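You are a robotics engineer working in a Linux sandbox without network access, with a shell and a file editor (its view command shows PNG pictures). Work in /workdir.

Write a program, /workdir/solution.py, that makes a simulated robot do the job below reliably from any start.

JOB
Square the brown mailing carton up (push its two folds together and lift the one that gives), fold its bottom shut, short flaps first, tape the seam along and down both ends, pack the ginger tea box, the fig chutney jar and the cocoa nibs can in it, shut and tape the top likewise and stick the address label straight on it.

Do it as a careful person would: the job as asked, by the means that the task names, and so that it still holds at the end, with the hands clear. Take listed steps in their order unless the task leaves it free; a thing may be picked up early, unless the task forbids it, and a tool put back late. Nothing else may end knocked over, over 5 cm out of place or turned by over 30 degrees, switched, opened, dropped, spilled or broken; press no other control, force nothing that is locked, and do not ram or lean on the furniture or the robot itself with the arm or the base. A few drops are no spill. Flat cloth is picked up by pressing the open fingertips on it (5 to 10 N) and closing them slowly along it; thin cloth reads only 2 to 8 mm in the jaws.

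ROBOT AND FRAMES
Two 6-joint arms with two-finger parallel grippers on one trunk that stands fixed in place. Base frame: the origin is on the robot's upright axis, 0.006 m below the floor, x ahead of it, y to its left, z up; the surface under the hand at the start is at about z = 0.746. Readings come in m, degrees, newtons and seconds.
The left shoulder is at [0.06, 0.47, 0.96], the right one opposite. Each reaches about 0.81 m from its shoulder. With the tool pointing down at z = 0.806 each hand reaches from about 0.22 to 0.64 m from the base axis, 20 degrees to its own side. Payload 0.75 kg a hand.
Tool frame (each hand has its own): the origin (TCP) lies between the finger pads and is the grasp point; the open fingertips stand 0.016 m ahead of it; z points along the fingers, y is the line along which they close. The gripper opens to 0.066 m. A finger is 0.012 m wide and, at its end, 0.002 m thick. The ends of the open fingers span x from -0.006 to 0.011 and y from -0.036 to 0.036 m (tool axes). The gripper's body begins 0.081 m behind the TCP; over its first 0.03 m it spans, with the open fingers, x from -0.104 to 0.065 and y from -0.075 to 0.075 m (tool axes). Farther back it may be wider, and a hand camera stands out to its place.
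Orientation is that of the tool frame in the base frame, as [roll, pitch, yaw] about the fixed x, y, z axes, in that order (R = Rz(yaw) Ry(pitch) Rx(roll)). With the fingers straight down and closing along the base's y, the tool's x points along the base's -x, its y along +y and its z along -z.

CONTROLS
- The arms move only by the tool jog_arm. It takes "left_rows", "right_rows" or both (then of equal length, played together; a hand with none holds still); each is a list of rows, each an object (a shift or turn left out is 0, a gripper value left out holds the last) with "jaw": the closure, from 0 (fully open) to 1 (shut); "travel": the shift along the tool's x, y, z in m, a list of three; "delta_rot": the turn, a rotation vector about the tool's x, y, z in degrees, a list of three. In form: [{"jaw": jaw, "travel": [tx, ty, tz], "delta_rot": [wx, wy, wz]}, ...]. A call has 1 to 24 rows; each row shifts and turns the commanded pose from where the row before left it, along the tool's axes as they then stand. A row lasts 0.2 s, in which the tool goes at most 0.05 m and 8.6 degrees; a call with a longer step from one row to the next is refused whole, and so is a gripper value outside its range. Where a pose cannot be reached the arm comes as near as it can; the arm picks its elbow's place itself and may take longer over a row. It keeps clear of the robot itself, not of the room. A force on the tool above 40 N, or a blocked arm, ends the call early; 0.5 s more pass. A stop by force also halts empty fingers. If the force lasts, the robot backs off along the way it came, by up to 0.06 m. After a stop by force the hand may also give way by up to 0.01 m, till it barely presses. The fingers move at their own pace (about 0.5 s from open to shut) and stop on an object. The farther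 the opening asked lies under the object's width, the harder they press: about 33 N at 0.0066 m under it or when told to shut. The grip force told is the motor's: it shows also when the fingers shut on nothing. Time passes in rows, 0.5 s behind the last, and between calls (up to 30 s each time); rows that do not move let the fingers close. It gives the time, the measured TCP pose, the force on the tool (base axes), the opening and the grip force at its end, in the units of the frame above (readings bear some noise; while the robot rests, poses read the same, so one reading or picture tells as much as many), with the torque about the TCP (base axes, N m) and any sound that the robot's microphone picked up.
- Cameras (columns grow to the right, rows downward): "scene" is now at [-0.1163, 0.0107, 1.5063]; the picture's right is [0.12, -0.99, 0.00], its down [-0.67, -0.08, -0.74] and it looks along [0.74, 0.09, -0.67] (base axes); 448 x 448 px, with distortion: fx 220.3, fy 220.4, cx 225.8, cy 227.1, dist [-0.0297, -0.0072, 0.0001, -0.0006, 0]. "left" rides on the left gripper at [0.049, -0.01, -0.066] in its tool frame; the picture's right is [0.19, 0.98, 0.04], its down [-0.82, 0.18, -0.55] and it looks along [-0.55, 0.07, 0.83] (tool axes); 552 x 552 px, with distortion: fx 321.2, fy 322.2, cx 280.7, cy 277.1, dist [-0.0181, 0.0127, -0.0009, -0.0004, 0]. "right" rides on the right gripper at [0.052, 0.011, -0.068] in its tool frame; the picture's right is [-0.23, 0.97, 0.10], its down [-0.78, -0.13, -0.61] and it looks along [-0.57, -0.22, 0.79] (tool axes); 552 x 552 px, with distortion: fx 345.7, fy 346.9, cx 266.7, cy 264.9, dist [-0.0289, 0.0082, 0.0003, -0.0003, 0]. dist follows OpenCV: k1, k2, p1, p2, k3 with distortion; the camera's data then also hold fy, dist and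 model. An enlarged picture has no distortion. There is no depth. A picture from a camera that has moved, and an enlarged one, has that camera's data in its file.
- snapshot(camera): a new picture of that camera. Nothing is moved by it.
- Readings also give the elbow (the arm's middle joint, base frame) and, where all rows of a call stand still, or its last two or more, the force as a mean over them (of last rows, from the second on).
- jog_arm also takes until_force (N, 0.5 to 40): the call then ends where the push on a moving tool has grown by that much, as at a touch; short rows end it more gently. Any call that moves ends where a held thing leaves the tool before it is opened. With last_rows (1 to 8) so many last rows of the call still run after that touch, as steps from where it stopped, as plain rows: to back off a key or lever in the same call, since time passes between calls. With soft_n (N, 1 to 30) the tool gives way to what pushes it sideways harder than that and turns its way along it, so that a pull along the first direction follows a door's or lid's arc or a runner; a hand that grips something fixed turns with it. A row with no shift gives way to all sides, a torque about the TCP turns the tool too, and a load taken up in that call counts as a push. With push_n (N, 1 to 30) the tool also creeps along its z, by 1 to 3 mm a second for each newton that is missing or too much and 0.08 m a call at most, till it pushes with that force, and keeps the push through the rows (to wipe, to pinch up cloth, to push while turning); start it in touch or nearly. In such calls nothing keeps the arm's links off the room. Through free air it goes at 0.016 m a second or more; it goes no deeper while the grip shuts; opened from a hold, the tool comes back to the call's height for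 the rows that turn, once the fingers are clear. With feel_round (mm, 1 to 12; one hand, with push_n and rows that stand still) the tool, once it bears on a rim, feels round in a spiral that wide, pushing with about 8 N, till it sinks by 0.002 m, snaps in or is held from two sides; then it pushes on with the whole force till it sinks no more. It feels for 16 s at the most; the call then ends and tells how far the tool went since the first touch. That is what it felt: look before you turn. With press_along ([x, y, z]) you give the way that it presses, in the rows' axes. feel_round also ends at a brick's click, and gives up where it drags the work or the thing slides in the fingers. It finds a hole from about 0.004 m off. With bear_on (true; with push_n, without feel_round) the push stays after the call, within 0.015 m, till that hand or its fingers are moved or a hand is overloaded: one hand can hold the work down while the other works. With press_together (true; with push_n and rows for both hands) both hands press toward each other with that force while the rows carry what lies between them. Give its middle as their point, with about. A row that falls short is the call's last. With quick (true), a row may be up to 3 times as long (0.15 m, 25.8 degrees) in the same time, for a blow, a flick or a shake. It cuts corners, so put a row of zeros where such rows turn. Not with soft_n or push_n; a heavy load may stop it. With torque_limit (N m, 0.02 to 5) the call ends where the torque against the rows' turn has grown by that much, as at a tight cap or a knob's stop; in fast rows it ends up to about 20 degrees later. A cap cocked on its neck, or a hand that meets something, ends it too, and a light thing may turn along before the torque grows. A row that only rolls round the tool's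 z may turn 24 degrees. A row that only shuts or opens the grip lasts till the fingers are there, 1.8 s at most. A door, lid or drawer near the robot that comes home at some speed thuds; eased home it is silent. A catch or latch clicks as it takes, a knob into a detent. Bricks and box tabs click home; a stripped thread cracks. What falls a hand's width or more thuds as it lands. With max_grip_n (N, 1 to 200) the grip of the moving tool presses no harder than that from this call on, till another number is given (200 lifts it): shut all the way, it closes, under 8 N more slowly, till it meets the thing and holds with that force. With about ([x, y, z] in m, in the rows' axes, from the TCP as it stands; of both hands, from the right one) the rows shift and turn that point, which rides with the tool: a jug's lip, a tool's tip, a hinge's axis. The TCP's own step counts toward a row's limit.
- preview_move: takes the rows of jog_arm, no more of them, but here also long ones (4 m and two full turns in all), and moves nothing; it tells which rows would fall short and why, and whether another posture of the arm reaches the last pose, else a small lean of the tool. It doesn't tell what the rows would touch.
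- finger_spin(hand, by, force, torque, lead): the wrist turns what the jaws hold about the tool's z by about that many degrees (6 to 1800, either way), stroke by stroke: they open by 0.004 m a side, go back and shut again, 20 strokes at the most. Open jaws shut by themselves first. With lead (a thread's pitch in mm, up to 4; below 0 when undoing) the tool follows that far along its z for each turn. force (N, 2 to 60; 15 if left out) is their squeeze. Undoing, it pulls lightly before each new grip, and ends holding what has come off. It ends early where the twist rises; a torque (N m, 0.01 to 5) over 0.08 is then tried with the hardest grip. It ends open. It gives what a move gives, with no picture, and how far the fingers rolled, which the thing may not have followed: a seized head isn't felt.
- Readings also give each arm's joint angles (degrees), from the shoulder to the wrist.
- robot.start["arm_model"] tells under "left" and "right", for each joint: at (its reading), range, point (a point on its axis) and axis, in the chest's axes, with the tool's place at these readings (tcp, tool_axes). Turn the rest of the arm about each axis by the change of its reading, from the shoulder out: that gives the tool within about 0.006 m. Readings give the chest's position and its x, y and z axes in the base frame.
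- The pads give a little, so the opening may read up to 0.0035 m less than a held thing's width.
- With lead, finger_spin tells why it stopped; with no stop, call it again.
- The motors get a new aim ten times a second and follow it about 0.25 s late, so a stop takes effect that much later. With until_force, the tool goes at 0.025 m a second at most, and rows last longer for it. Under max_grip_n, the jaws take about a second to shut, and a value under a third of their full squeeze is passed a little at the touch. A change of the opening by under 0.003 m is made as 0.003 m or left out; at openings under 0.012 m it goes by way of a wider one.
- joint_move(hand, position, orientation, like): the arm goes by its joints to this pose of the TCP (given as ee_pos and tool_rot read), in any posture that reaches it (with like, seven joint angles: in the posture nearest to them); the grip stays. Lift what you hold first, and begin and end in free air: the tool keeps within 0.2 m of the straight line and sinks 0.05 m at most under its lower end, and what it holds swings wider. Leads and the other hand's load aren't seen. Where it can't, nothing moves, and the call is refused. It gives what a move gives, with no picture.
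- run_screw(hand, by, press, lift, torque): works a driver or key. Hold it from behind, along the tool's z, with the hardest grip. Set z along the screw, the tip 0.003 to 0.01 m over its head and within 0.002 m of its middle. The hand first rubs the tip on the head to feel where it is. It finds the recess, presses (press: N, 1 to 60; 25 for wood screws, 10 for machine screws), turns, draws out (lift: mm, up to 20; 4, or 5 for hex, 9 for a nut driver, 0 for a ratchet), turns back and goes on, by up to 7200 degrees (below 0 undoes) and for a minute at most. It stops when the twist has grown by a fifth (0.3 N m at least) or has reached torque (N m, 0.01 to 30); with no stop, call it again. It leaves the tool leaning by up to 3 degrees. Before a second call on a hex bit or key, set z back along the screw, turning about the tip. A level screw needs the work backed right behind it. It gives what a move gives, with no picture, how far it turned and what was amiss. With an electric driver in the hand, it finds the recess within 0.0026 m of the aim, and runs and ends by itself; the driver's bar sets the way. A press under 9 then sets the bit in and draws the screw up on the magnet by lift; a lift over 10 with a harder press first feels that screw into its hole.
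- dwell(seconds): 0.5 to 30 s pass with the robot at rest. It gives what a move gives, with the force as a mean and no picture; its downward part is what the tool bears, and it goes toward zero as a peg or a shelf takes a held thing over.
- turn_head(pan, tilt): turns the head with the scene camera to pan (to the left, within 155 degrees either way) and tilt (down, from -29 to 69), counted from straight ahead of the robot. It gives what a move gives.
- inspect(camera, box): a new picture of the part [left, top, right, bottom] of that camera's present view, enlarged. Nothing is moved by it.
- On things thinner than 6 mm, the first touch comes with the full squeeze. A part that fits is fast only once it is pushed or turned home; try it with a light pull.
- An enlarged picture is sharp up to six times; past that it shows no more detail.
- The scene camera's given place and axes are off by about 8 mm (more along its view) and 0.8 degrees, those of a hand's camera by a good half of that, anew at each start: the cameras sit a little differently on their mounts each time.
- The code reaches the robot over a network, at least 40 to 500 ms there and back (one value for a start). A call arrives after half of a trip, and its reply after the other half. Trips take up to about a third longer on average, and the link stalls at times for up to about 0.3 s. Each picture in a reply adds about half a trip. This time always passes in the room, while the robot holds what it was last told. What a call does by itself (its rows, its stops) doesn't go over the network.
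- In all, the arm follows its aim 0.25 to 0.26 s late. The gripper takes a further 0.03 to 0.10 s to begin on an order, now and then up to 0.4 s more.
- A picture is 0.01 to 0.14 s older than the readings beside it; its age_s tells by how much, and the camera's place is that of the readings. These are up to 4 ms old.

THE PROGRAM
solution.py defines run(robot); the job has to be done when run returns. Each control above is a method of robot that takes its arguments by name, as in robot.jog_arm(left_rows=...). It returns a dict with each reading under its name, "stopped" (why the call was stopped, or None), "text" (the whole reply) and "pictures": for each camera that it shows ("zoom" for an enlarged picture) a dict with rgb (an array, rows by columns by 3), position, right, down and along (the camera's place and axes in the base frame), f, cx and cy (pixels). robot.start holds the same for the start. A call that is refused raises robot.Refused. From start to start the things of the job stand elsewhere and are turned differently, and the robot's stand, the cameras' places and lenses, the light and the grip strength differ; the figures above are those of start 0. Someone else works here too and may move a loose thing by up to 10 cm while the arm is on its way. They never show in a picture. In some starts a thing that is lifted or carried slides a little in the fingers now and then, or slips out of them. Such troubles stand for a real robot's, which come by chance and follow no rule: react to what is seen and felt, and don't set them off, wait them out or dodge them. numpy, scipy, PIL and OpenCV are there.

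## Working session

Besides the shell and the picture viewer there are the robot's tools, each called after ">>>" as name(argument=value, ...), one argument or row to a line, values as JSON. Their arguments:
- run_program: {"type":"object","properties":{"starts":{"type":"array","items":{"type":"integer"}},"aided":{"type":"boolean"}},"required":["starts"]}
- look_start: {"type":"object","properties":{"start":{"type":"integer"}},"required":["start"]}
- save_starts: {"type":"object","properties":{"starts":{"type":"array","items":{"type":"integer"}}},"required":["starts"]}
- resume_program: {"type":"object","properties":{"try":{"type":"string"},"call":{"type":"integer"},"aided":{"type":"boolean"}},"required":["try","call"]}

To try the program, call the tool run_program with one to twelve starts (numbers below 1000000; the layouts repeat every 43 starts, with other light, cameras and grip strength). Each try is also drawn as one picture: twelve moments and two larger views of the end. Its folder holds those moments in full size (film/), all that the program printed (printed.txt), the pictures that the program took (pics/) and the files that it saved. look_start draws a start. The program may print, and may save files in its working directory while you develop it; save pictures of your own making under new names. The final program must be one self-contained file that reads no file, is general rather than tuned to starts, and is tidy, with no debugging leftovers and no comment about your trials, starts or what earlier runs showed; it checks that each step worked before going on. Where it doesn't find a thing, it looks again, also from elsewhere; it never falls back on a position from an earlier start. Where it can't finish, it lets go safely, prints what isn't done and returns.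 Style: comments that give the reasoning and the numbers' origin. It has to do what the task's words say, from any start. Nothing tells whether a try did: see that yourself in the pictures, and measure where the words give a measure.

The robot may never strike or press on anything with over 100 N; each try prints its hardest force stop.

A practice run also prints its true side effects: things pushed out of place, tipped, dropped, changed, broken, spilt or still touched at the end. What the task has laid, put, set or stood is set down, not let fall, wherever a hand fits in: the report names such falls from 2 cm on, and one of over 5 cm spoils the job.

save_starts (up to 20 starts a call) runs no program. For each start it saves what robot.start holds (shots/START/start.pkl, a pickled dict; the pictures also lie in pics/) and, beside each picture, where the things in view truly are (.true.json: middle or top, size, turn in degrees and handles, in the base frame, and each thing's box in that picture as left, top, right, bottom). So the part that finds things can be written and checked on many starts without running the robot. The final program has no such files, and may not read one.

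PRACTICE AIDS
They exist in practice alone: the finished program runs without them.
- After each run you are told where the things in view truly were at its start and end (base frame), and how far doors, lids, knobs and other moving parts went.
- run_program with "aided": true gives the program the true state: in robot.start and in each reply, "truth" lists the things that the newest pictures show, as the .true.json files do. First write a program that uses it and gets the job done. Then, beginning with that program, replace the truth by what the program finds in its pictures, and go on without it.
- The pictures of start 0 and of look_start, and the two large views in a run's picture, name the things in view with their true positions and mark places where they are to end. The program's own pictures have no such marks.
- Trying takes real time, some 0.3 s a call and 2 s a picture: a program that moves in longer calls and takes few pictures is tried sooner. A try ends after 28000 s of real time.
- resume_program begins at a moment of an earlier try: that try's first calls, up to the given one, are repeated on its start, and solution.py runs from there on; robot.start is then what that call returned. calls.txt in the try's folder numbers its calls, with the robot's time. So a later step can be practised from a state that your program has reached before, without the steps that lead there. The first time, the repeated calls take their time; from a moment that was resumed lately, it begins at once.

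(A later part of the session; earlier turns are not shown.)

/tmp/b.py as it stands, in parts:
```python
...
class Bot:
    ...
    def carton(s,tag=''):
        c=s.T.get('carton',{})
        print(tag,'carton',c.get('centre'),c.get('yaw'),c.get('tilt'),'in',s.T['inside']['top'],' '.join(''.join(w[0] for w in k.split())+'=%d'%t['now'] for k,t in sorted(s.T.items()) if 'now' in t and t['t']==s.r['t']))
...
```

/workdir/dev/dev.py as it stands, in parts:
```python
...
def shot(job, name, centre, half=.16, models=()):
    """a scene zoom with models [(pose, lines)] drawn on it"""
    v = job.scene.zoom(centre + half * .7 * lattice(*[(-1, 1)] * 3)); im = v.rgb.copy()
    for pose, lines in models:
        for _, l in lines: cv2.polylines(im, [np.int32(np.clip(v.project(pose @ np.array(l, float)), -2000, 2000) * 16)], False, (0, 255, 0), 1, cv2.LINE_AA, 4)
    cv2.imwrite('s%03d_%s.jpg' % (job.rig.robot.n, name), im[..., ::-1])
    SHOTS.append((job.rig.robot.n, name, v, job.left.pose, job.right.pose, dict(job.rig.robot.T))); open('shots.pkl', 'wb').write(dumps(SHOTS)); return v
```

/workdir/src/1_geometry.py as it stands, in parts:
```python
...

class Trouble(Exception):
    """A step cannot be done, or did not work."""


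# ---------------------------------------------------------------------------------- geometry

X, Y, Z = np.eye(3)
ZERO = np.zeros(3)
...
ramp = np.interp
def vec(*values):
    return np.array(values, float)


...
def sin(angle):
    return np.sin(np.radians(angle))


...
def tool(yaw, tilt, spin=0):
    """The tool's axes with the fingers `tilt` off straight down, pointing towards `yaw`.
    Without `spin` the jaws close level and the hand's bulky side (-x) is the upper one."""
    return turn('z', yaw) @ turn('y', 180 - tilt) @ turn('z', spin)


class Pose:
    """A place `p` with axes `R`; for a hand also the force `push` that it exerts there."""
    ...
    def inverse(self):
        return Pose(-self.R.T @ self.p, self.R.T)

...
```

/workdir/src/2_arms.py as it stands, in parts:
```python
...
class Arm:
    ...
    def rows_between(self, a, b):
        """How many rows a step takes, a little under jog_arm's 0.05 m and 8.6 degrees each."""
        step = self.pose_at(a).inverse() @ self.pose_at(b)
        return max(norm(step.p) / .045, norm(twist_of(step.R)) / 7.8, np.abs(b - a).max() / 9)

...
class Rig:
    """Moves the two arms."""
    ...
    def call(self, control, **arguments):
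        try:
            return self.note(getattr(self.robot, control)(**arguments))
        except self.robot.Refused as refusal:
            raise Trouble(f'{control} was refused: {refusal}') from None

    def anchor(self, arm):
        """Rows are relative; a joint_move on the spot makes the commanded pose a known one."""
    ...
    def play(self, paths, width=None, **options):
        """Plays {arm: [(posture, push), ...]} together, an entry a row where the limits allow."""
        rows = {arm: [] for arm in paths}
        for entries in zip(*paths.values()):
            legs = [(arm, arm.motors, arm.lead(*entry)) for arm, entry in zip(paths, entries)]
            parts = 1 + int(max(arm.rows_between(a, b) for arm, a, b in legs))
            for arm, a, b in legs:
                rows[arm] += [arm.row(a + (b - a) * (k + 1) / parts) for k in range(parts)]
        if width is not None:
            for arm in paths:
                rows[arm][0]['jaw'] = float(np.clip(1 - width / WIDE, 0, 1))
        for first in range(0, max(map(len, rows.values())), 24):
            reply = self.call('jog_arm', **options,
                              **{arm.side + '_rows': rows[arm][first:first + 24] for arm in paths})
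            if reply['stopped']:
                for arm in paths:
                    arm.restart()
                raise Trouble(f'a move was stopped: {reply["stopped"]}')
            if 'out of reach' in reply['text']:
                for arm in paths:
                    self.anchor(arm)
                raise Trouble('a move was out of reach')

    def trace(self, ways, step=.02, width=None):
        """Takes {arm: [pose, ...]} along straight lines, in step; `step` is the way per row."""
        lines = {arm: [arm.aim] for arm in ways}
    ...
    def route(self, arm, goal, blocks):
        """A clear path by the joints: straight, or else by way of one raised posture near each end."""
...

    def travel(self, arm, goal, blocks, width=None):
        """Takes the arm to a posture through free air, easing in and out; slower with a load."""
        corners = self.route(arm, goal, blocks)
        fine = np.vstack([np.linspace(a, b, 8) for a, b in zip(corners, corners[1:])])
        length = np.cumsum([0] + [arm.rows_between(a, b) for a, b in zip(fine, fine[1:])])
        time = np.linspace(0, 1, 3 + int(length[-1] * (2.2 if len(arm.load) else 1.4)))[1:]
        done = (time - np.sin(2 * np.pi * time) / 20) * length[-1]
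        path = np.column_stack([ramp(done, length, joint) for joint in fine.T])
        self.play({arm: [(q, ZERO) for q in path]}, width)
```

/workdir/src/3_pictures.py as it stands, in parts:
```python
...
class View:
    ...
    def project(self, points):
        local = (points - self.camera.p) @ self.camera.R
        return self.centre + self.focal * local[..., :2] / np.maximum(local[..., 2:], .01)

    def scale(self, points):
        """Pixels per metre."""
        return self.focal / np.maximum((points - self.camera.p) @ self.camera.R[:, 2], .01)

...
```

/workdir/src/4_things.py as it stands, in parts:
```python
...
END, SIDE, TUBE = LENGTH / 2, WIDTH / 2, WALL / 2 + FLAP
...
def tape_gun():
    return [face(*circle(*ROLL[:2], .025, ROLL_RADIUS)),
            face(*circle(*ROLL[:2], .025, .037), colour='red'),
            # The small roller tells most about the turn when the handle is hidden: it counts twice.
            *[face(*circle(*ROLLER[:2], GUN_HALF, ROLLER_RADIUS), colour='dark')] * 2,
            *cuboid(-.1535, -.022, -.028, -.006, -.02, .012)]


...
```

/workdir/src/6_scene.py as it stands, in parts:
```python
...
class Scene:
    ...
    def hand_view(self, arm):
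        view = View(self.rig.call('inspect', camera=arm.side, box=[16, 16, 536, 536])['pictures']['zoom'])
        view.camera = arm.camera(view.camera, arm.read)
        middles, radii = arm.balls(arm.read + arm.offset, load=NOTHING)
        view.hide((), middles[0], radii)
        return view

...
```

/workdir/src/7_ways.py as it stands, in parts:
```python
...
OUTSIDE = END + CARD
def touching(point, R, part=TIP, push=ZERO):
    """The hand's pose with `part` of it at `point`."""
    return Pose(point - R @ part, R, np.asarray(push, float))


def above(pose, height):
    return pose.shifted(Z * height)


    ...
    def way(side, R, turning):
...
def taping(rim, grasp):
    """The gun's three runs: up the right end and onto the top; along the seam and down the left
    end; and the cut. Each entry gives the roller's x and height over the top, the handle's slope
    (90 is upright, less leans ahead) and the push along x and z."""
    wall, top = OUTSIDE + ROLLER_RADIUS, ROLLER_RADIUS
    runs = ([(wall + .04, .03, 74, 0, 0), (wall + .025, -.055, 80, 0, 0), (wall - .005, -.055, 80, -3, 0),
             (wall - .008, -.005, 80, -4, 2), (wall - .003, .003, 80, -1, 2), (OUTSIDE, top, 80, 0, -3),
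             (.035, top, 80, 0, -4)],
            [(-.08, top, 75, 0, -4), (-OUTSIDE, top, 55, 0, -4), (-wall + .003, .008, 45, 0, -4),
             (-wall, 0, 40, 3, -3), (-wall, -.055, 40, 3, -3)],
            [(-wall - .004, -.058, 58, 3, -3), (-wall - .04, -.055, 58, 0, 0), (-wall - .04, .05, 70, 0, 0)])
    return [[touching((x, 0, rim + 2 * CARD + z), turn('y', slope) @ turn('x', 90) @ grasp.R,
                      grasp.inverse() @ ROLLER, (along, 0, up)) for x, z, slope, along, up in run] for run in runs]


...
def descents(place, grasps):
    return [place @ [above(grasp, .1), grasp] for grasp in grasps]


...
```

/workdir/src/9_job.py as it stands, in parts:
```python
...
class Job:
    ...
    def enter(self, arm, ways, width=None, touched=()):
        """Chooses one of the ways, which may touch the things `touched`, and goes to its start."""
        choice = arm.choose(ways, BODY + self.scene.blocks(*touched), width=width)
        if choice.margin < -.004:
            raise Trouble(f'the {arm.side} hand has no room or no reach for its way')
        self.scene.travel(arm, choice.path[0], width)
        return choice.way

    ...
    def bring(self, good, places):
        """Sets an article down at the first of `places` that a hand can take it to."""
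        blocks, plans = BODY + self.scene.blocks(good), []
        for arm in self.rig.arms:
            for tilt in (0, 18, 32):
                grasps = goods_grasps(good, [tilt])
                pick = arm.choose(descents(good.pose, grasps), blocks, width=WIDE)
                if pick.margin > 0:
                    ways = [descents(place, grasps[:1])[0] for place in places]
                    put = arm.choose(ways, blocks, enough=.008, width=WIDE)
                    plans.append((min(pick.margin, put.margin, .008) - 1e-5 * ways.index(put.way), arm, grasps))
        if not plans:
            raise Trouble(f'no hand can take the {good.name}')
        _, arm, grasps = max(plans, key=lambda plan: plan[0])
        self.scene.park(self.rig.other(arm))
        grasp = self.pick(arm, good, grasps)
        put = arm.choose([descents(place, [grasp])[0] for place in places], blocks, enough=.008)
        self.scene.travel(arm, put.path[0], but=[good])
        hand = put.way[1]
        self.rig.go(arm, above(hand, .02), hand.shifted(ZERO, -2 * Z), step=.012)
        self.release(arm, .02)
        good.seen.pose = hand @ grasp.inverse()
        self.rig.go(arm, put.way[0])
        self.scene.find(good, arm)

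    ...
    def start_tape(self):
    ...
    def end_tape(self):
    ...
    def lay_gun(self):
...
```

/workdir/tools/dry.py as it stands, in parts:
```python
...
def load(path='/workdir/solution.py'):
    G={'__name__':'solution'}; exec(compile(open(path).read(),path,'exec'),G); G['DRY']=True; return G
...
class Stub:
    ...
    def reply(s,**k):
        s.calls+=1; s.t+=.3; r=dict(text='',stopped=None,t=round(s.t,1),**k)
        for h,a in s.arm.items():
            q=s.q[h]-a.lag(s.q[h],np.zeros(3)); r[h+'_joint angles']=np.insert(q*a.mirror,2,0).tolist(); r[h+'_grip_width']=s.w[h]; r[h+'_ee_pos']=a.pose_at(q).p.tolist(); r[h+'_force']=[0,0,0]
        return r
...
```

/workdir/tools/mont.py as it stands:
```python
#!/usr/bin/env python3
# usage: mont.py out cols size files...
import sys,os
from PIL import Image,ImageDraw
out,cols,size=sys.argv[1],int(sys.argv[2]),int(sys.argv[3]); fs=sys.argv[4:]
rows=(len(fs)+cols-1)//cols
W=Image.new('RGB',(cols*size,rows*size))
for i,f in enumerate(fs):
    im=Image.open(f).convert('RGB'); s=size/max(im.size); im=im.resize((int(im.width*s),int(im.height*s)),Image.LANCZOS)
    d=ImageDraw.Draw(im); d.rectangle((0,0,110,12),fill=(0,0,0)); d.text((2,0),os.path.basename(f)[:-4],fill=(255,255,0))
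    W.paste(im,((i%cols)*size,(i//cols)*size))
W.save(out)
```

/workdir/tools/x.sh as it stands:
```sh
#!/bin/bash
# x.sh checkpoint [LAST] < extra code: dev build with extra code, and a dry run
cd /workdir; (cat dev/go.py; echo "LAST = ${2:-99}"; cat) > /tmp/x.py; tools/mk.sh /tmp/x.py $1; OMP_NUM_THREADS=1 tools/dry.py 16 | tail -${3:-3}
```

>>> resume_program(
  try="064_start16",
  call=133,
  aided=true,
)

```text
start 16: the program ran to its end; ended at 475 s after 41 calls; force stops 0; side effects: parcel gun is still touched; picture: runs/065_start16/film.png
truly, at the start (base frame, m): brown mailing carton middle [0.44, -0.133, 0.739], turned -101.0 degrees; ginger tea box middle [0.271, 0.129, 0.766], turned -34.0 degrees; brown mailing carton inside top [0.396, -0.124, 0.815], turned -101.0 degrees; fig chutney jar middle [0.41, 0.119, 0.77], turned -80.0 degrees; cocoa nibs can middle [0.339, 0.207, 0.77], turned -114.0 degrees; address label middle [0.537, 0.135, 0.812], turned -70.0 degrees; brown mailing carton front bottom flap middle [0.352, -0.116, 0.739], turned to 0.0 degrees (shut 90.0, open 0.0); brown mailing carton back bottom flap middle [0.324, -0.263, 0.748], turned to 0.0 degrees (shut 90.0, open 0.0); brown mailing carton back wall middle [0.412, -0.28, 0.748], turned to 178.0 degrees (shut 90.0, open 0.0); brown mailing carton left bottom flap middle [0.363, -0.082, 0.745], turned to 0.0 degrees (shut 90.0, open 0.0); brown mailing carton left wall middle [0.446, -0.098, 0.745], turned to 2.0 degrees (shut 90.0, open 0.0); brown mailing carton front top flap middle [0.527, -0.149, 0.739], turned to 0.0 degrees (shut 90.0, open 0.0); brown mailing carton back top flap middle [0.499, -0.296, 0.748], turned to 0.0 degrees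 (shut 90.0, open 0.0); brown mailing carton left top flap middle [0.53, -0.114, 0.745], turned to 0.0 degrees (shut 90.0, open 0.0); label feeder middle [0.561, 0.144, 0.774], turned -70.0 degrees; carton leaflet middle [0.695, -0.222, 0.87], turned -92.0 degrees
truly, at the end (base frame, m): brown mailing carton middle [0.279, -0.232, 0.863], turned -76.0 degrees; ginger tea box middle [0.455, 0.241, 0.766], turned 60.0 degrees; brown mailing carton inside top [0.353, -0.213, 0.908], turned -76.0 degrees; fig chutney jar middle [0.234, 0.183, 0.77], turned 86.0 degrees; cocoa nibs can middle [0.339, 0.207, 0.77], turned -114.0 degrees; address label middle [0.537, 0.135, 0.812], turned -70.0 degrees; red tape gun middle [0.369, -0.292, 1.105], turned -87.0 degrees; brown mailing carton left bottom flap middle [0.336, -0.142, 0.91], turned to 90.0 degrees (shut 90.0, open 0.0); brown mailing carton back bottom flap middle [0.391, -0.204, 0.914], turned to 90.3 degrees (shut 90.0, open 0.0); brown mailing carton left wall middle [0.327, -0.105, 0.863], turned to 89.9 degrees (shut 90.0, open 0.0); brown mailing carton back wall middle [0.428, -0.195, 0.863], turned to 90.1 degrees (shut 90.0, open 0.0); brown mailing carton front bottom flap middle [0.316, -0.223, 0.914], turned to 90.3 degrees (shut 90.0, open 0.0); brown mailing carton right bottom flap middle [0.371, -0.285, 0.91], turned to 90.0 degrees (shut 90.0, open 0.0); brown mailing carton left top flap middle [0.327, -0.105, 0.778], turned to -0.0 degrees (shut 90.0, open 0.0); brown mailing carton back top flap middle [0.428, -0.195, 0.775], turned to 0.6 degrees (shut 90.0, open 0.0); brown mailing carton right wall middle [0.38, -0.322, 0.863], turned to 89.9 degrees (shut 90.0, open 0.0)
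truly, parts that move: brown mailing carton front bottom flap turns from 90 (shut) to 0 (open) degrees: 0 at the start, 0 to 90.6 on the way, 90.3 at the end; brown mailing carton back bottom flap turns from 90 (shut) to 0 (open) degrees: 0 at the start, 0 to 90.3 on the way, 90.3 at the end; brown mailing carton back wall turns from 90 (shut) to 0 (open) degrees: 178 at the start, 89.3 to 178 on the way, 90.1 at the end; brown mailing carton left bottom flap turns from 90 (shut) to 0 (open) degrees: 0 at the start, 0 to 95.8 on the way, 90 at the end; brown mailing carton left wall turns from 90 (shut) to 0 (open) degrees: 2 at the start, 2 to 90.7 on the way, 89.9 at the end; brown mailing carton front top flap turns from 90 (shut) to 0 (open) degrees: 0 at the start, 0 to 6.7 on the way, 2 at the end; brown mailing carton back top flap turns from 90 (shut) to 0 (open) degrees: 0 at the start, 0 to 2.5 on the way, 0.6 at the end; brown mailing carton left top flap turns from 90 (shut) to 0 (open) degrees: 0 at the start, 0 to 0 on the way, -0 at the end
  133 enter left 0.020 #1 [ -57.   36.   62.  129.  -39. -117.]
  135 enter right 0.020 #0 [  32.  -31.  123.  -38.   40. -152.]
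140 aim [166.   0. 210.] is [164.   2. 211.] true centre in gun [ 6. -0.  2.] 92 w 0.0218 F [-1. -1. -0.]
142 aim [151.   0. 125.] is [151.   2. 127.] true centre in gun [ 6. -0.  2.] 93 w 0.0218 F [ 2.  0. -3.]
144 aim [121.   0. 125.] is [120.   3. 126.] true centre in gun [6. 1. 2.] 93 w 0.0218 F [-12.   8.   9.]
   TXT 145 heard: rip, rip
146 aim [118.   0. 175.] is [113.   6. 177.] true centre in gun [6. 1. 2.] 93 w 0.0222 F [-7. -3. 13.]
148 aim [123.   0. 183.] is [117.   4. 186.] true centre in gun [6. 1. 3.] 94 w 0.0218 F [-0. -1. 12.]
150 aim [114.   0. 192.] is [116.  -2. 189.] true centre in gun [7. 0. 3.] 92 w 0.0218 F [-5.  7. 11.]
   TXT 151 heard: rip, rip
152 aim [ 35.   0. 192.] is [ 43.   4. 196.] true centre in gun [5. 4. 3.] 90 w 0.0226 F [-8.  4.  2.]
  153 enter left 0.020 #0 [ -43.   48.   57.  105.  -64. -132.]
   TXT 156 heard: rip, rip, rip
157 aim [-80.   0. 192.] is [-73.   2. 193.] true centre in gun [4. 4. 3.] 89 w 0.0226 F [-12.   4.   3.]
   TXT 158 heard: rip, rip
159 aim [-114.   -0.  192.] is [-113.   -2.  188.] true centre in gun [5. 3. 3.] 89 w 0.0226 F [-15.   6.   6.]
161 aim [-123.   -0.  187.] is [-121.   -1.  186.] true centre in gun [5. 3. 3.] 89 w 0.0226 F [-19.   6.   5.]
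   TXT 162 heard: rip
163 aim [-126.   -0.  180.] is [-115.   -3.  183.] true centre in gun [5. 3. 3.] 88 w 0.0222 F [-20.   7.   5.]
   TXT 164 heard: rip
165 aim [-126.    0.  124.] is [-106.    0.  148.] true centre in gun [-3. 13.  5.] 78 w 0.0261 F [  5.  -3. -12.]
167 aim [-130.   -0.  122.] is [-98.   5. 154.] true centre in gun [-5. 15.  6.] 78 w 0.0273 F [ 16.  -5. -15.]
169 aim [-166.    0.  125.] is [-141.    8.  151.] true centre in gun [-5. 16.  6.] 78 w 0.0285 F [-18.   6.  -7.]
   TXT 170 heard: snap
171 aim [-166.    0.  230.] is [-163.   -3.  226.] true centre in gun [10. -5. 10.] 87 w 0.0218 F [ 1. -0. 10.]
173 aim [ 84.   0. 230.] is [ 85.   3. 230.] true centre in gun [11. -5.  9.] 87 w 0.0218 F [10. -7. -2.]
```

```bash
cd /workdir/runs/065_start16 && ../../tools/mont.py /tmp/m.png 4 400 s140* s144* s152* s157* s159* s161* s163* s165* s167* s169* s171* s173*
```

```text
(no output)
```

View /tmp/m.png

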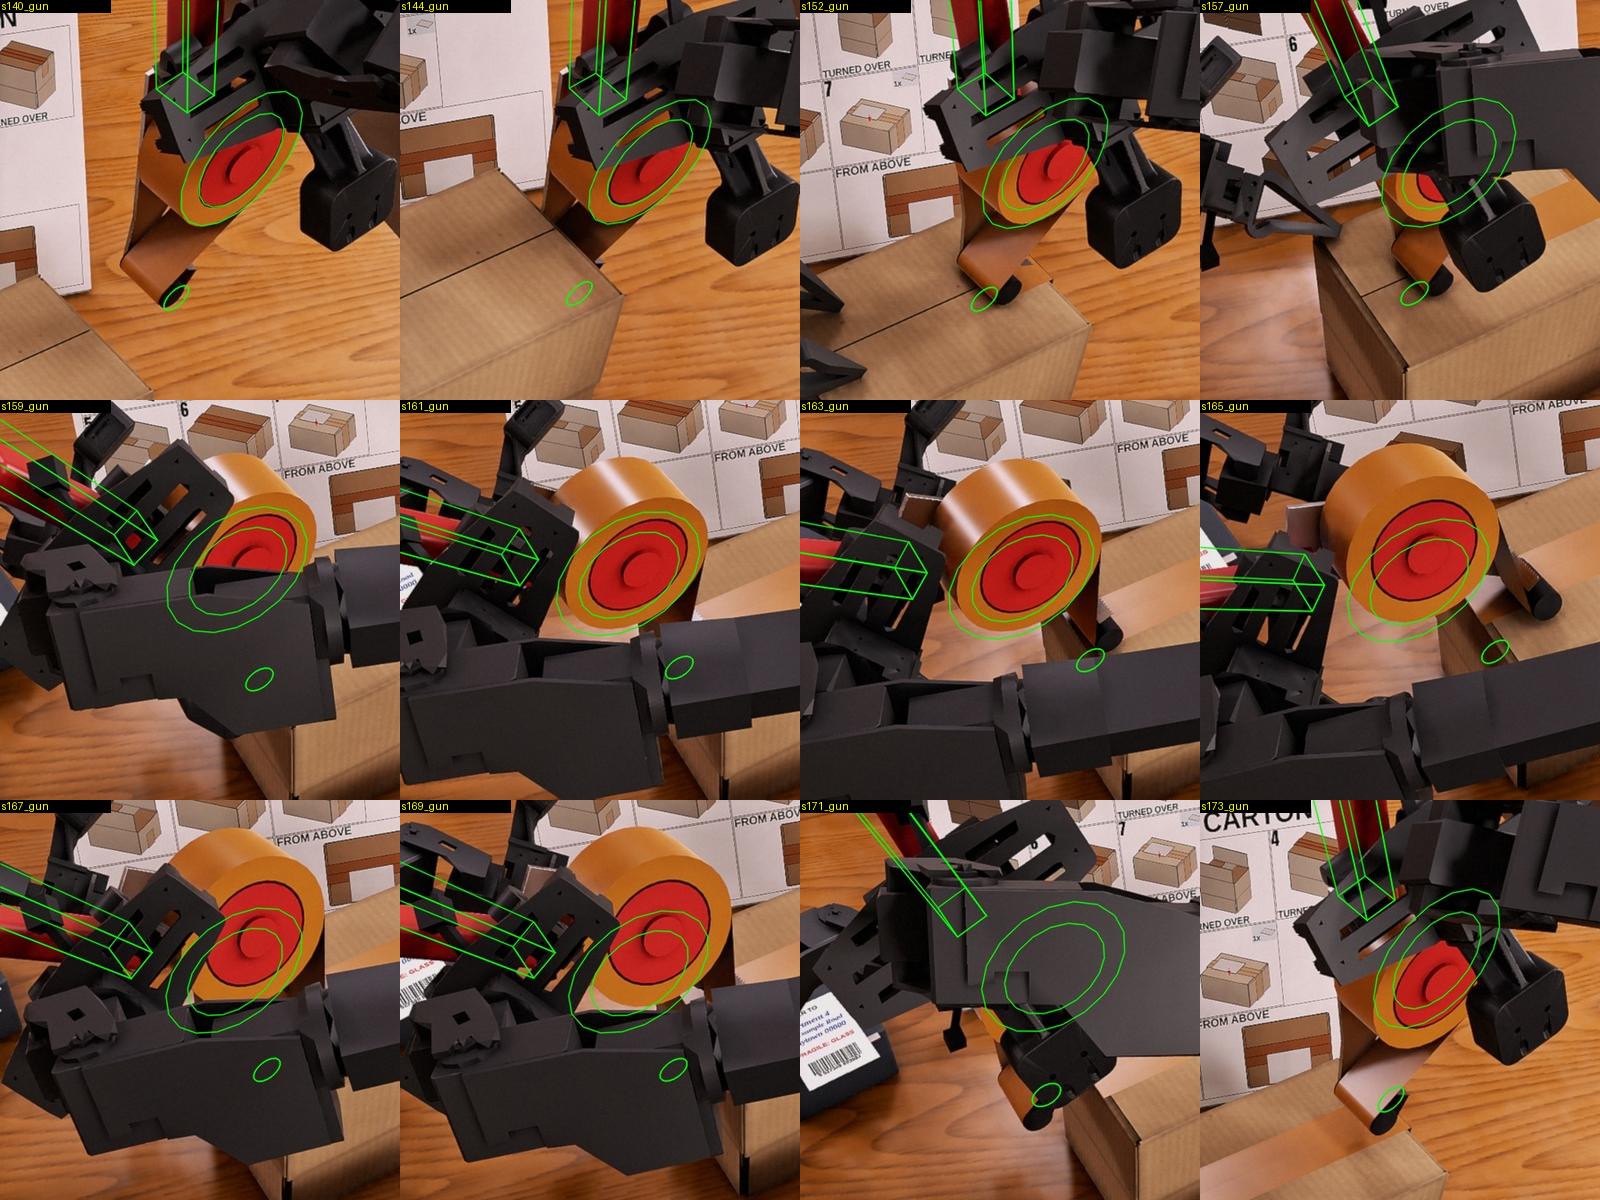

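```bash
cd /workdir && ls -t old | head -50 | tr '\n' ' '; grep -l "roller\|gunp" old/*.py | tr '\n' ' '; f=$(grep -l "snap\|roller\|gunp" old/e*.py | sort -V | tail -1); echo $f; cat $f | cut -c1-260 | head -70
```

```text
cal_ba.py cal_match.py e26.py e25.py e24.py base.py e23.py e22.py e21.py e20.py e19.py e18.py e17.py e16.py e15.py e14.py e13.py e12.py e11.py e10.py e9.py e8.py e7.py e6.py e4.py calib_off.py e5.py e3.py e2.py e1.py old/e23.py old/e26.py
def run(robot):
    b=begin(robot); c=b.T['carton']; zt=b.zt=.737
    u=hd(c['yaw']); v=np.cross(Z,u); C=A(*c['centre'][:2],zt)
    b.head(-15,52)
    P=A(.40,.06,1.05); out=[]
    p,R=camera_pose(b,'right',P-X*.07,Y,.33,Z); b.jm('right',p,R)
    for R,j in((frame(X,Z),0),(frame(X,Z),1),(frame(X,Y),0)):
        b.jm('left',P,R); b.grip('left',j); pic=b.snap('right'); z=b.zoom(P-X*.07,.14,'right'); out.append((true_cam(b,'right',z),b.pose('left')))
    pickle.dump(out,open('hand.pkl','wb'))
    def probe(h,*way):
        rows=[]; p0,R0=b.cmd[h]
        for p,R in way:
            rows.append({'travel':(R0.T@(p-p0)).tolist(),'delta_rot':Ro.from_matrix(R0.T@R).as_rotvec(degrees=True).tolist()}); p0,R0=p,R
        print('probe',h,way[-1][0],b.robot.preview_move(**{h+'_rows':rows})['text'][:260].replace('\n',' | '))
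    b.jm('left',A(.35,.2,1.0),DOWN); b.jm('right',A(.35,-.1,1.0),DOWN)
    probe('left',(A(.10,.1,1.0),DOWN),(A(.10,.1,.80),DOWN))
    probe('left',(A(.30,.1,.79),DOWN),(A(.10,.1,.79),DOWN))
    probe('left',(A(.35,.47,.79),DOWN),(A(.15,.47,.79),DOWN))
    probe('left',(A(.35,.47,.95),DOWN),(A(.12,.47,.95),DOWN))
    probe('left',(A(.35,.0,1.0),DOWN))
    probe('right',(A(.3,-.66,.9),DOWN),(A(.3,-.66,.76),DOWN),(A(.1,-.66,.76),DOWN))
    R=frame(lean(hd(-50),30),hd(40)); probe('left',(A(.26,.26,.9),R),(A(.26,.26,.76),R))
    b.jm('left',A(.3,.5,1.05),DOWN)
    def look(tag): b.zoom(C+u*.05,.3); b.carton(tag); b.st('right')
    R=frame(-Z,-u); G=C+u*.075+Z*.012
    enter2(b,'right',[at(G,R)],.02,.1); b.go('right',at(G,R,TIP,-6*Z),v=.005)
    b.go('right',at(G-X*.04,R,TIP,-6*Z-3*X),v=.005); look('drag')
    b.go('right',at(G-X*.04-Y*.03,rot(Z,15)@R,TIP,-6*Z-3*Y),v=.005,w=2); look('drag+turn')
    b.go('right',at(G-X*.04-Y*.03,R,TIP,-6*Z),v=.005,w=2); look('turn')
    b.go('right',at(G-X*.04+Y*.02,R,TIP,-6*Z+3*Y),v=.01,w=2); look('drag')
```

```bash
cd /workdir && cut -c1-250 old/e23.py | sed -n 1,45p; python3 -c "
import cv2,numpy as np
o=[]
for f in ('s165_gun','s163_gun','s173_gun'):
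    o.append(cv2.resize(cv2.imread('runs/065_start16/%s.jpg'%f)[130:390,(170 if f<'s17' else 60):(430 if f<'s17' else 320)],None,fx=2,fy=2,interpolation=cv2.INTER_CUBIC))
cv2.imwrite('/tmp/m.png',np.hstack(o))"
```

```text
def run(robot):
    b=begin(robot); zt=b.zt
    M,u,v=boxpose(b); M0=M.copy()
    top=.1255+.054
    g=b.g=true_grasp(b)
    p,R=camera_pose(b,'left',M-u*.114+Z*.15,unit(u*.8+v*.5-Z*.1),.3,Z)
    jgo(b,'left',near('left',p,R,b.qd['left']))
    def look(tag):
        b.snap('left'); b.zoom(M-u*.114+Z*.16,.09,'left'); print(tag,b.T['inside']['top']); b.st('right'); g=true_grasp(b)
        p,R=b.pose('right'); G=R@g[1].T; P=p+G@(ROLLER-g[0]); print('   roller-wall',(P-boxpose(b)[0])@u+.126,'h',P[2]-zt-top)
    S=M+Z*(top+.012)
    b.go('right',gun_at(S-u*.135,-u,75,g,3*Z),v=.005,w=3); look('70')
    b.go('right',gun_at(S-u*.135-Z*.02,-u,73,g,3*Z),v=.003,w=3); look('down')
    b.go('right',gun_at(S-u*.12-Z*.03,-u,70,g,3*Z),v=.003,w=3); look('in')
    b.go('right',gun_at(S-u*.11-Z*.045,-u,70,g,3*Z),v=.003,w=3); look('in')
    b.go('right',gun_at(S-u*.10-Z*.06,-u,68,g,3*Z),v=.003,w=3); look('in')
    b.go('right',gun_at(S-u*.135-Z*.04,-u,75,g,3*Z),gun_at(S-u*.135+Z*.07,-u,90,g,3*Z),v=.005,w=3); look('off')
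```

View /tmp/m.png

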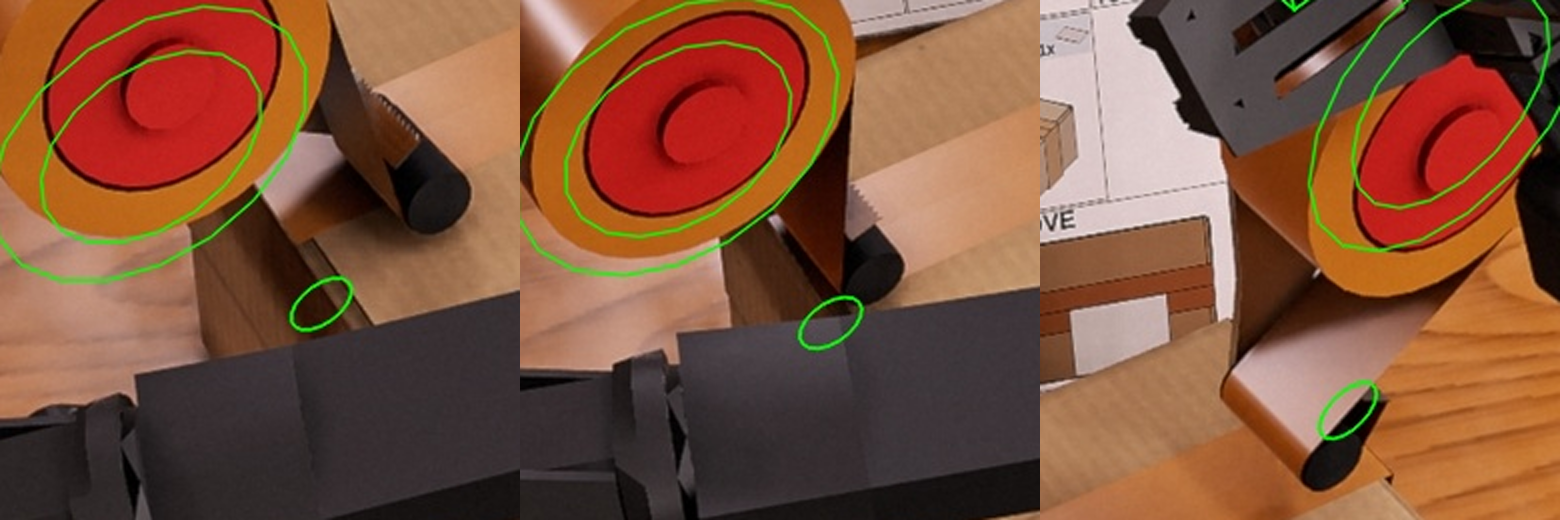

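```bash
cd /workdir && cut -c1-250 old/e25.py; python3 - <<'E'
import sys; sys.path.insert(0,'tools'); from ed import *
cut("    runs = ([(wall + .04, .03, 74", "    return [[touching((x, 0, rim + 2", """    # The tape's pull holds the roller back by up to 25 mm, as arm and fingers give. So it goes well
    # past each edge before it turns, or it would be jammed against the face that it is leaving.
    runs = ([(wall + .04, .03, 74, 0, 0), (wall + .025, -.055, 80, 0, 0), (wall - .003, -.055, 80, -3, 0),
             (wall - .003, 0, 80, -3, 3), (wall - .005, top + .004, 80, -2, 2), (OUTSIDE - .01, top + .002, 80, -3, 0),
             (OUTSIDE - .025, top, 80, -3, -3), (.03, top, 80, -3, -4)],
            [(-.08, top, 70, -3, -4), (-wall, top, 55, -3, -3), (-wall - .022, top - .002, 46, -3, -2),
             (-wall - .02, -.008, 40, -2, -2), (-wall, -.016, 40, 3, -3), (-wall, -.06, 40, 3, -3)],
            [(-wall - .004, -.062, 62, 3, -3), (-wall - .04, -.055, 58, 0, 0), (-wall - .04, .05, 70, 0, 0)])
""")
sub("""class Trouble(Exception):
    \"\"\"A step cannot be done, or did not work.\"\"\"
""","""class Trouble(Exception):
    \"\"\"A step cannot be done, or did not work.\"\"\"


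class Astray(Trouble):
    \"\"\"An arm did not take the posture that was meant.\"\"\"
""")
sub("""            if 'out of reach' in reply['text']:
                for arm in paths:
                    self.anchor(arm)
                raise Trouble('a move was out of reach')
""","""            if 'out of reach' in reply['text']:
                break
        if 'out of reach' in reply['text'] or any(np.abs(arm.read - arm.motors).max() > 25 for arm in paths):
            for arm in paths:
                self.anchor(arm)
            raise Astray('an arm could not follow its way')
""")
cut("    def travel(self, arm, goal, blocks, width=None):", None, '''    def travel(self, arm, goal, blocks, width=None, tries=3):
        """Takes the arm to a posture through free air, easing in and out; slower with a load."""
        corners = self.route(arm, goal, blocks)
        fine = np.vstack([np.linspace(a, b, 8) for a, b in zip(corners, corners[1:])])
        length = np.cumsum([0] + [arm.rows_between(a, b) for a, b in zip(fine, fine[1:])])
        time = np.linspace(0, 1, 3 + int(length[-1] * (2.2 if len(arm.load) else 1.4)))[1:]
        done = (time - np.sin(2 * np.pi * time) / 20) * length[-1]
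        path = np.column_stack([ramp(done, length, joint) for joint in fine.T])
        try:
            self.play({arm: [(q, ZERO) for q in path]}, width)
        except Astray:
            # Where the wrist passes through straight, the robot may lose track; go on from there.
            if tries == 1:
                raise
            self.travel(arm, goal, blocks, width, tries - 1)
''')
sub("    return [place @ [above(grasp, .1), grasp] for grasp in grasps]","    return [place @ [grasp @ Pose(-.11 * Z), grasp] for grasp in grasps]")
sub("        self.rig.go(arm, put.way[0])\n","        self.rig.go(arm, above(hand, .04), put.way[0])\n")
E
cat >> dev/dev.py <<'E'
def hshot(job, arm, name, target, directions, dist=.22, half=.09):
    """a hand camera's enlarged picture of a point, from one of the (yaw, tilt) directions"""
    ways = [[Pose(target - dist * (tool(y, t + 33) @ Z) - tool(y, t) @ vec(.05, 0, -.067), tool(y, t))] for y, t in directions] + [[Pose(target - dist * (tool(y, t + 33) @ Z) - tool(y, t + 66, 180) @ vec(.05, 0, -.067), tool(y, t + 66, 180))] for y, t in directions]
    if directions: job.enter(arm, ways)
    v = job.scene.hand_view(arm); c = v.project(target) * 520 / len(v.rgb) + 16; h = min(250, max(46, half * v.scale(target))); c = np.clip(c, h, 552 - h)
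    im = job.rig.call('inspect', camera=arm.side, box=np.int32([*c - h, *c + h]).tolist())['pictures']['zoom']['rgb']; cv2.imwrite('s%03d_%s.jpg' % (job.rig.robot.n, name), im[..., ::-1])
E
tools/x.sh runs/064_start16/ck06_133.pkl 5 <<'E'
def extra(job, robot):
    go = Rig.go; F = job.scene.carton.pose
    def g(s, arm, *poses, **how):
        if arm is job.left: return go(s, arm, *poses, **how)
        for p in poses:
            go(s, arm, p, **how); G = arm.pose @ job.grasp.inverse()
            shot(job, 'gun', G @ vec(.1, -.03, 0), .08, [(G, tape_gun())]); t = robot.T['red tape gun']
            print(robot.n, 'aim', np.round(1000 * (F.inverse() @ (arm.aim @ arm.point))), 'is', np.round(1000 * (F.inverse() @ (arm.pose @ arm.point))), 'true centre in gun', np.round(1000 * (G.inverse() @ vec(*t['centre']))), t['tilt'], 'w', arm.width)
    Rig.go = g
    job.start_tape(); job.end_tape(); Rig.go = go; job.lay_gun()
    hshot(job, job.right, 'rightend', F @ vec(END, 0, .15), [(F.yaw + 180 + a, t) for t in (25, 10) for a in (0, -20, -40)])
    hshot(job, job.left, 'leftend', F @ vec(-END, 0, .15), [(F.yaw + a, t) for t in (25, 10) for a in (0, 20, 40)])
    shot(job, 'box', F @ vec(0, 0, .15), .12)
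E
```

```text
def run(robot):
    b=begin(robot); zt=b.zt=.737
    lab=A(*b.T['address label']['centre']); a=hd(b.T['address label']['yaw']); n=np.cross(Z,a)
    def look(tag):
        b.snap('right'); P=b.des['left'][0]+n*.04; b.zoom(P,.08,'right'); t=b.T['address label']; print(tag,t['centre'],t.get('yaw'),t.get('tilt'),t['foot_top_z'],b.T['label feeder']['centre']); b.st('left')
    b.by('left',-n*.021+Z*.004)
    b.grip('left',1); look('shut')
    b.by('left',Z*.005-n*.008,v=.003); look('pull')
    b.by('left',Z*.01-n*.015,v=.003); look('pull')
    b.by('left',Z*.02-n*.02,v=.003); look('pull')
    b.by('left',Z*.03-n*.03,v=.005); look('free')
    ck(b,'free')
    b.go('left',(b.des['left'][0],frame(lean(n,90),-Z))); look('level')
    ck(b,'level')
  183 enter right 0.020 #0 [  -7.    6.  105.   24.   79. -117.]
  187 enter left 0.020 #0 [-60.  18.  87.  -9.  51.  21.]
== dry 16: 59 calls, 23 pics, sim 118 s, cpu 2 s
```

>>> resume_program(
  try="064_start16",
  call=133,
  aided=true,
)

```text
start 16: the program ran to its end; ended at 512 s after 61 calls; force stops 0; side effects: none; picture: runs/066_start16/film.png
truly, at the start (base frame, m): brown mailing carton middle [0.44, -0.133, 0.739], turned -101.0 degrees; ginger tea box middle [0.271, 0.129, 0.766], turned -34.0 degrees; brown mailing carton inside top [0.396, -0.124, 0.815], turned -101.0 degrees; fig chutney jar middle [0.41, 0.119, 0.77], turned -80.0 degrees; cocoa nibs can middle [0.339, 0.207, 0.77], turned -114.0 degrees; address label middle [0.537, 0.135, 0.812], turned -70.0 degrees; brown mailing carton front bottom flap middle [0.352, -0.116, 0.739], turned to 0.0 degrees (shut 90.0, open 0.0); brown mailing carton back bottom flap middle [0.324, -0.263, 0.748], turned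 to 0.0 degrees (shut 90.0, open 0.0); brown mailing carton back wall middle [0.412, -0.28, 0.748], turned to 178.0 degrees (shut 90.0, open 0.0); brown mailing carton left bottom flap middle [0.363, -0.082, 0.745], turned to 0.0 degrees (shut 90.0, open 0.0); brown mailing carton left wall middle [0.446, -0.098, 0.745], turned to 2.0 degrees (shut 90.0, open 0.0); brown mailing carton front top flap middle [0.527, -0.149, 0.739], turned to 0.0 degrees (shut 90.0, open 0.0); brown mailing carton back top flap middle [0.499, -0.296, 0.748], turned to 0.0 degrees (shut 90.0, open 0.0); brown mailing carton left top flap middle [0.53, -0.114, 0.745], turned to 0.0 degrees (shut 90.0, open 0.0); label feeder middle [0.561, 0.144, 0.774], turned -70.0 degrees; carton leaflet middle [0.695, -0.222, 0.87], turned -92.0 degrees
truly, at the end (base frame, m): brown mailing carton middle [0.279, -0.235, 0.863], turned -76.0 degrees; ginger tea box middle [0.455, 0.241, 0.766], turned 60.0 degrees; brown mailing carton inside top [0.354, -0.216, 0.908], turned -76.0 degrees; fig chutney jar middle [0.234, 0.183, 0.77], turned 86.0 degrees; cocoa nibs can middle [0.339, 0.207, 0.77], turned -114.0 degrees; address label middle [0.537, 0.135, 0.812], turned -70.0 degrees; brown mailing carton right wall middle [0.382, -0.324, 0.863], turned to 89.9 degrees (shut 90.0, open 0.0); brown mailing carton left wall middle [0.326, -0.108, 0.863], turned to 89.9 degrees (shut 90.0, open 0.0); brown mailing carton right bottom flap middle [0.372, -0.287, 0.91], turned to 89.9 degrees (shut 90.0, open 0.0); brown mailing carton left bottom flap middle [0.336, -0.145, 0.91], turned to 89.9 degrees (shut 90.0, open 0.0); brown mailing carton right top flap middle [0.382, -0.324, 0.778], turned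 to 0.0 degrees (shut 90.0, open 0.0); brown mailing carton left top flap middle [0.326, -0.108, 0.778], turned to -0.0 degrees (shut 90.0, open 0.0); brown mailing carton front bottom flap middle [0.316, -0.225, 0.914], turned to 90.2 degrees (shut 90.0, open 0.0); brown mailing carton back bottom flap middle [0.391, -0.206, 0.914], turned to 90.2 degrees (shut 90.0, open 0.0); brown mailing carton back wall middle [0.428, -0.197, 0.863], turned to 90.1 degrees (shut 90.0, open 0.0); red tape gun middle [0.433, -0.577, 0.766], turned -36.0 degrees
truly, parts that move: brown mailing carton front bottom flap turns from 90 (shut) to 0 (open) degrees: 0 at the start, 0 to 90.3 on the way, 90.2 at the end; brown mailing carton back bottom flap turns from 90 (shut) to 0 (open) degrees: 0 at the start, 0 to 90.3 on the way, 90.2 at the end; brown mailing carton back wall turns from 90 (shut) to 0 (open) degrees: 178 at the start, 90.1 to 178 on the way, 90.1 at the end; brown mailing carton left bottom flap turns from 90 (shut) to 0 (open) degrees: 0 at the start, 0 to 90 on the way, 89.9 at the end; brown mailing carton left wall turns from 90 (shut) to 0 (open) degrees: 2 at the start, 2 to 89.9 on the way, 89.9 at the end; brown mailing carton front top flap turns from 90 (shut) to 0 (open) degrees: 0 at the start, 0 to 2 on the way, 1.5 at the end; brown mailing carton back top flap turns from 90 (shut) to 0 (open) degrees: 0 at the start, 0 to 0.2 on the way, 0.2 at the end; brown mailing carton left top flap turns from 90 (shut) to 0 (open) degrees: 0 at the start, 0 to 0 on the way, -0 at the end
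  133 enter left 0.020 #1 [ -57.   36.   62.  129.  -39. -117.]
  135 enter right 0.011 #0 [ 32. -31. 123. 142. -40.  28.]
140 aim [166.   0. 210.] is [165.   2. 207.] true centre in gun [6. 1. 2.] 92 w 0.0218
142 aim [151.   0. 125.] is [151.   1. 126.] true centre in gun [ 6. -1.  2.] 92 w 0.0218
144 aim [123.   0. 125.] is [120.   5. 126.] true centre in gun [6. 1. 3.] 93 w 0.0218
   TXT 145 heard: rip, rip
146 aim [123.   0. 180.] is [117.   7. 184.] true centre in gun [4. 1. 2.] 94 w 0.0218
148 aim [121.  -0. 196.] is [107.   5. 198.] true centre in gun [7. 0. 3.] 93 w 0.0218
150 aim [104.  -0. 194.] is [ 90.   4. 198.] true centre in gun [7. 0. 2.] 93 w 0.0218
   TXT 151 heard: rip
152 aim [ 89.   0. 192.] is [ 77.   6. 198.] true centre in gun [7. 0. 2.] 94 w 0.0218
   TXT 153 heard: rip, rip
154 aim [ 30.  -0. 192.] is [ 19.   6. 198.] true centre in gun [6. 1. 2.] 94 w 0.0218
  155 enter left 0.020 #0 [ -43.   48.   57.  105.  -64. -132.]
   TXT 158 heard: rip, rip, rip
159 aim [-80.  -0. 191.] is [-91.   5. 196.] true centre in gun [ 6. -0.  3.] 93 w 0.0218
   TXT 160 heard: rip
161 aim [-126.    0.  192.] is [-142.   -2.  180.] true centre in gun [ 5. -1.  3.] 91 w 0.0218
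163 aim [-148.    0.  189.] is [-161.   -0.  179.] true centre in gun [ 6. -2.  3.] 91 w 0.0218
165 aim [-146.   -0.  172.] is [-154.   -1.  162.] true centre in gun [ 5. -0.  3.] 91 w 0.0218
167 aim [-126.   -0.  163.] is [-124.   -4.  155.] true centre in gun [ 5. -1.  5.] 90 w 0.0218
169 aim [-126.   -0.  120.] is [-123.   -4.  112.] true centre in gun [ 5. -1.  5.] 90 w 0.0218
171 aim [-130.    0.  118.] is [-133.   -3.  121.] true centre in gun [ 6. -4.  5.] 90 w 0.0222
173 aim [-166.   -0.  125.] is [-163.   -4.  121.] true centre in gun [ 6. -4.  5.] 90 w 0.0222
175 aim [-166.    0.  230.] is [-163.   -1.  225.] true centre in gun [ 5. -3.  5.] 90 w 0.0222
   TXT 176 heard: snap
177 aim [ 84.   0. 230.] is [ 84.   2. 228.] true centre in gun [ 7. -3.  5.] 90 w 0.0222
  178 enter right 0.020 #0 [ -9.   5. 142. 115. -14. -93.]
  184 look tape gun(hand) q0.83 (0.434 -0.574 -36) moved [ 3. -1.]  err [1. 3.] 0 
  185 look carton q0.70 (0.354 -0.216 -76) moved [-1. -5.] rim=0.172 skew=91.2 near=78.1 far=67.2
        true tilt 90 yaw -76.0 mid [ 0.354 -0.216  0.863] front [0.279, -0.235, 0.863] bbf=90 bw=90 fbf=90 ftf=2 lbf=90 ltf=-0 lw=90 rbf=90 rw=90
  185 enter right 0.020 #0 [  -7.    6.  105.   24.   79. -117.]
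  189 enter left 0.020 #0 [-60.  18.  87.  -9.  51.  21.]
```

```bash
cd /workdir/runs/066_start16 && ../../tools/mont.py /tmp/m.png 5 320 s148* s152* s154* s159* s161* s165* s167* s169* s171* s173* s175* s177* s*end* s*box*
```

```text
(no output)
```

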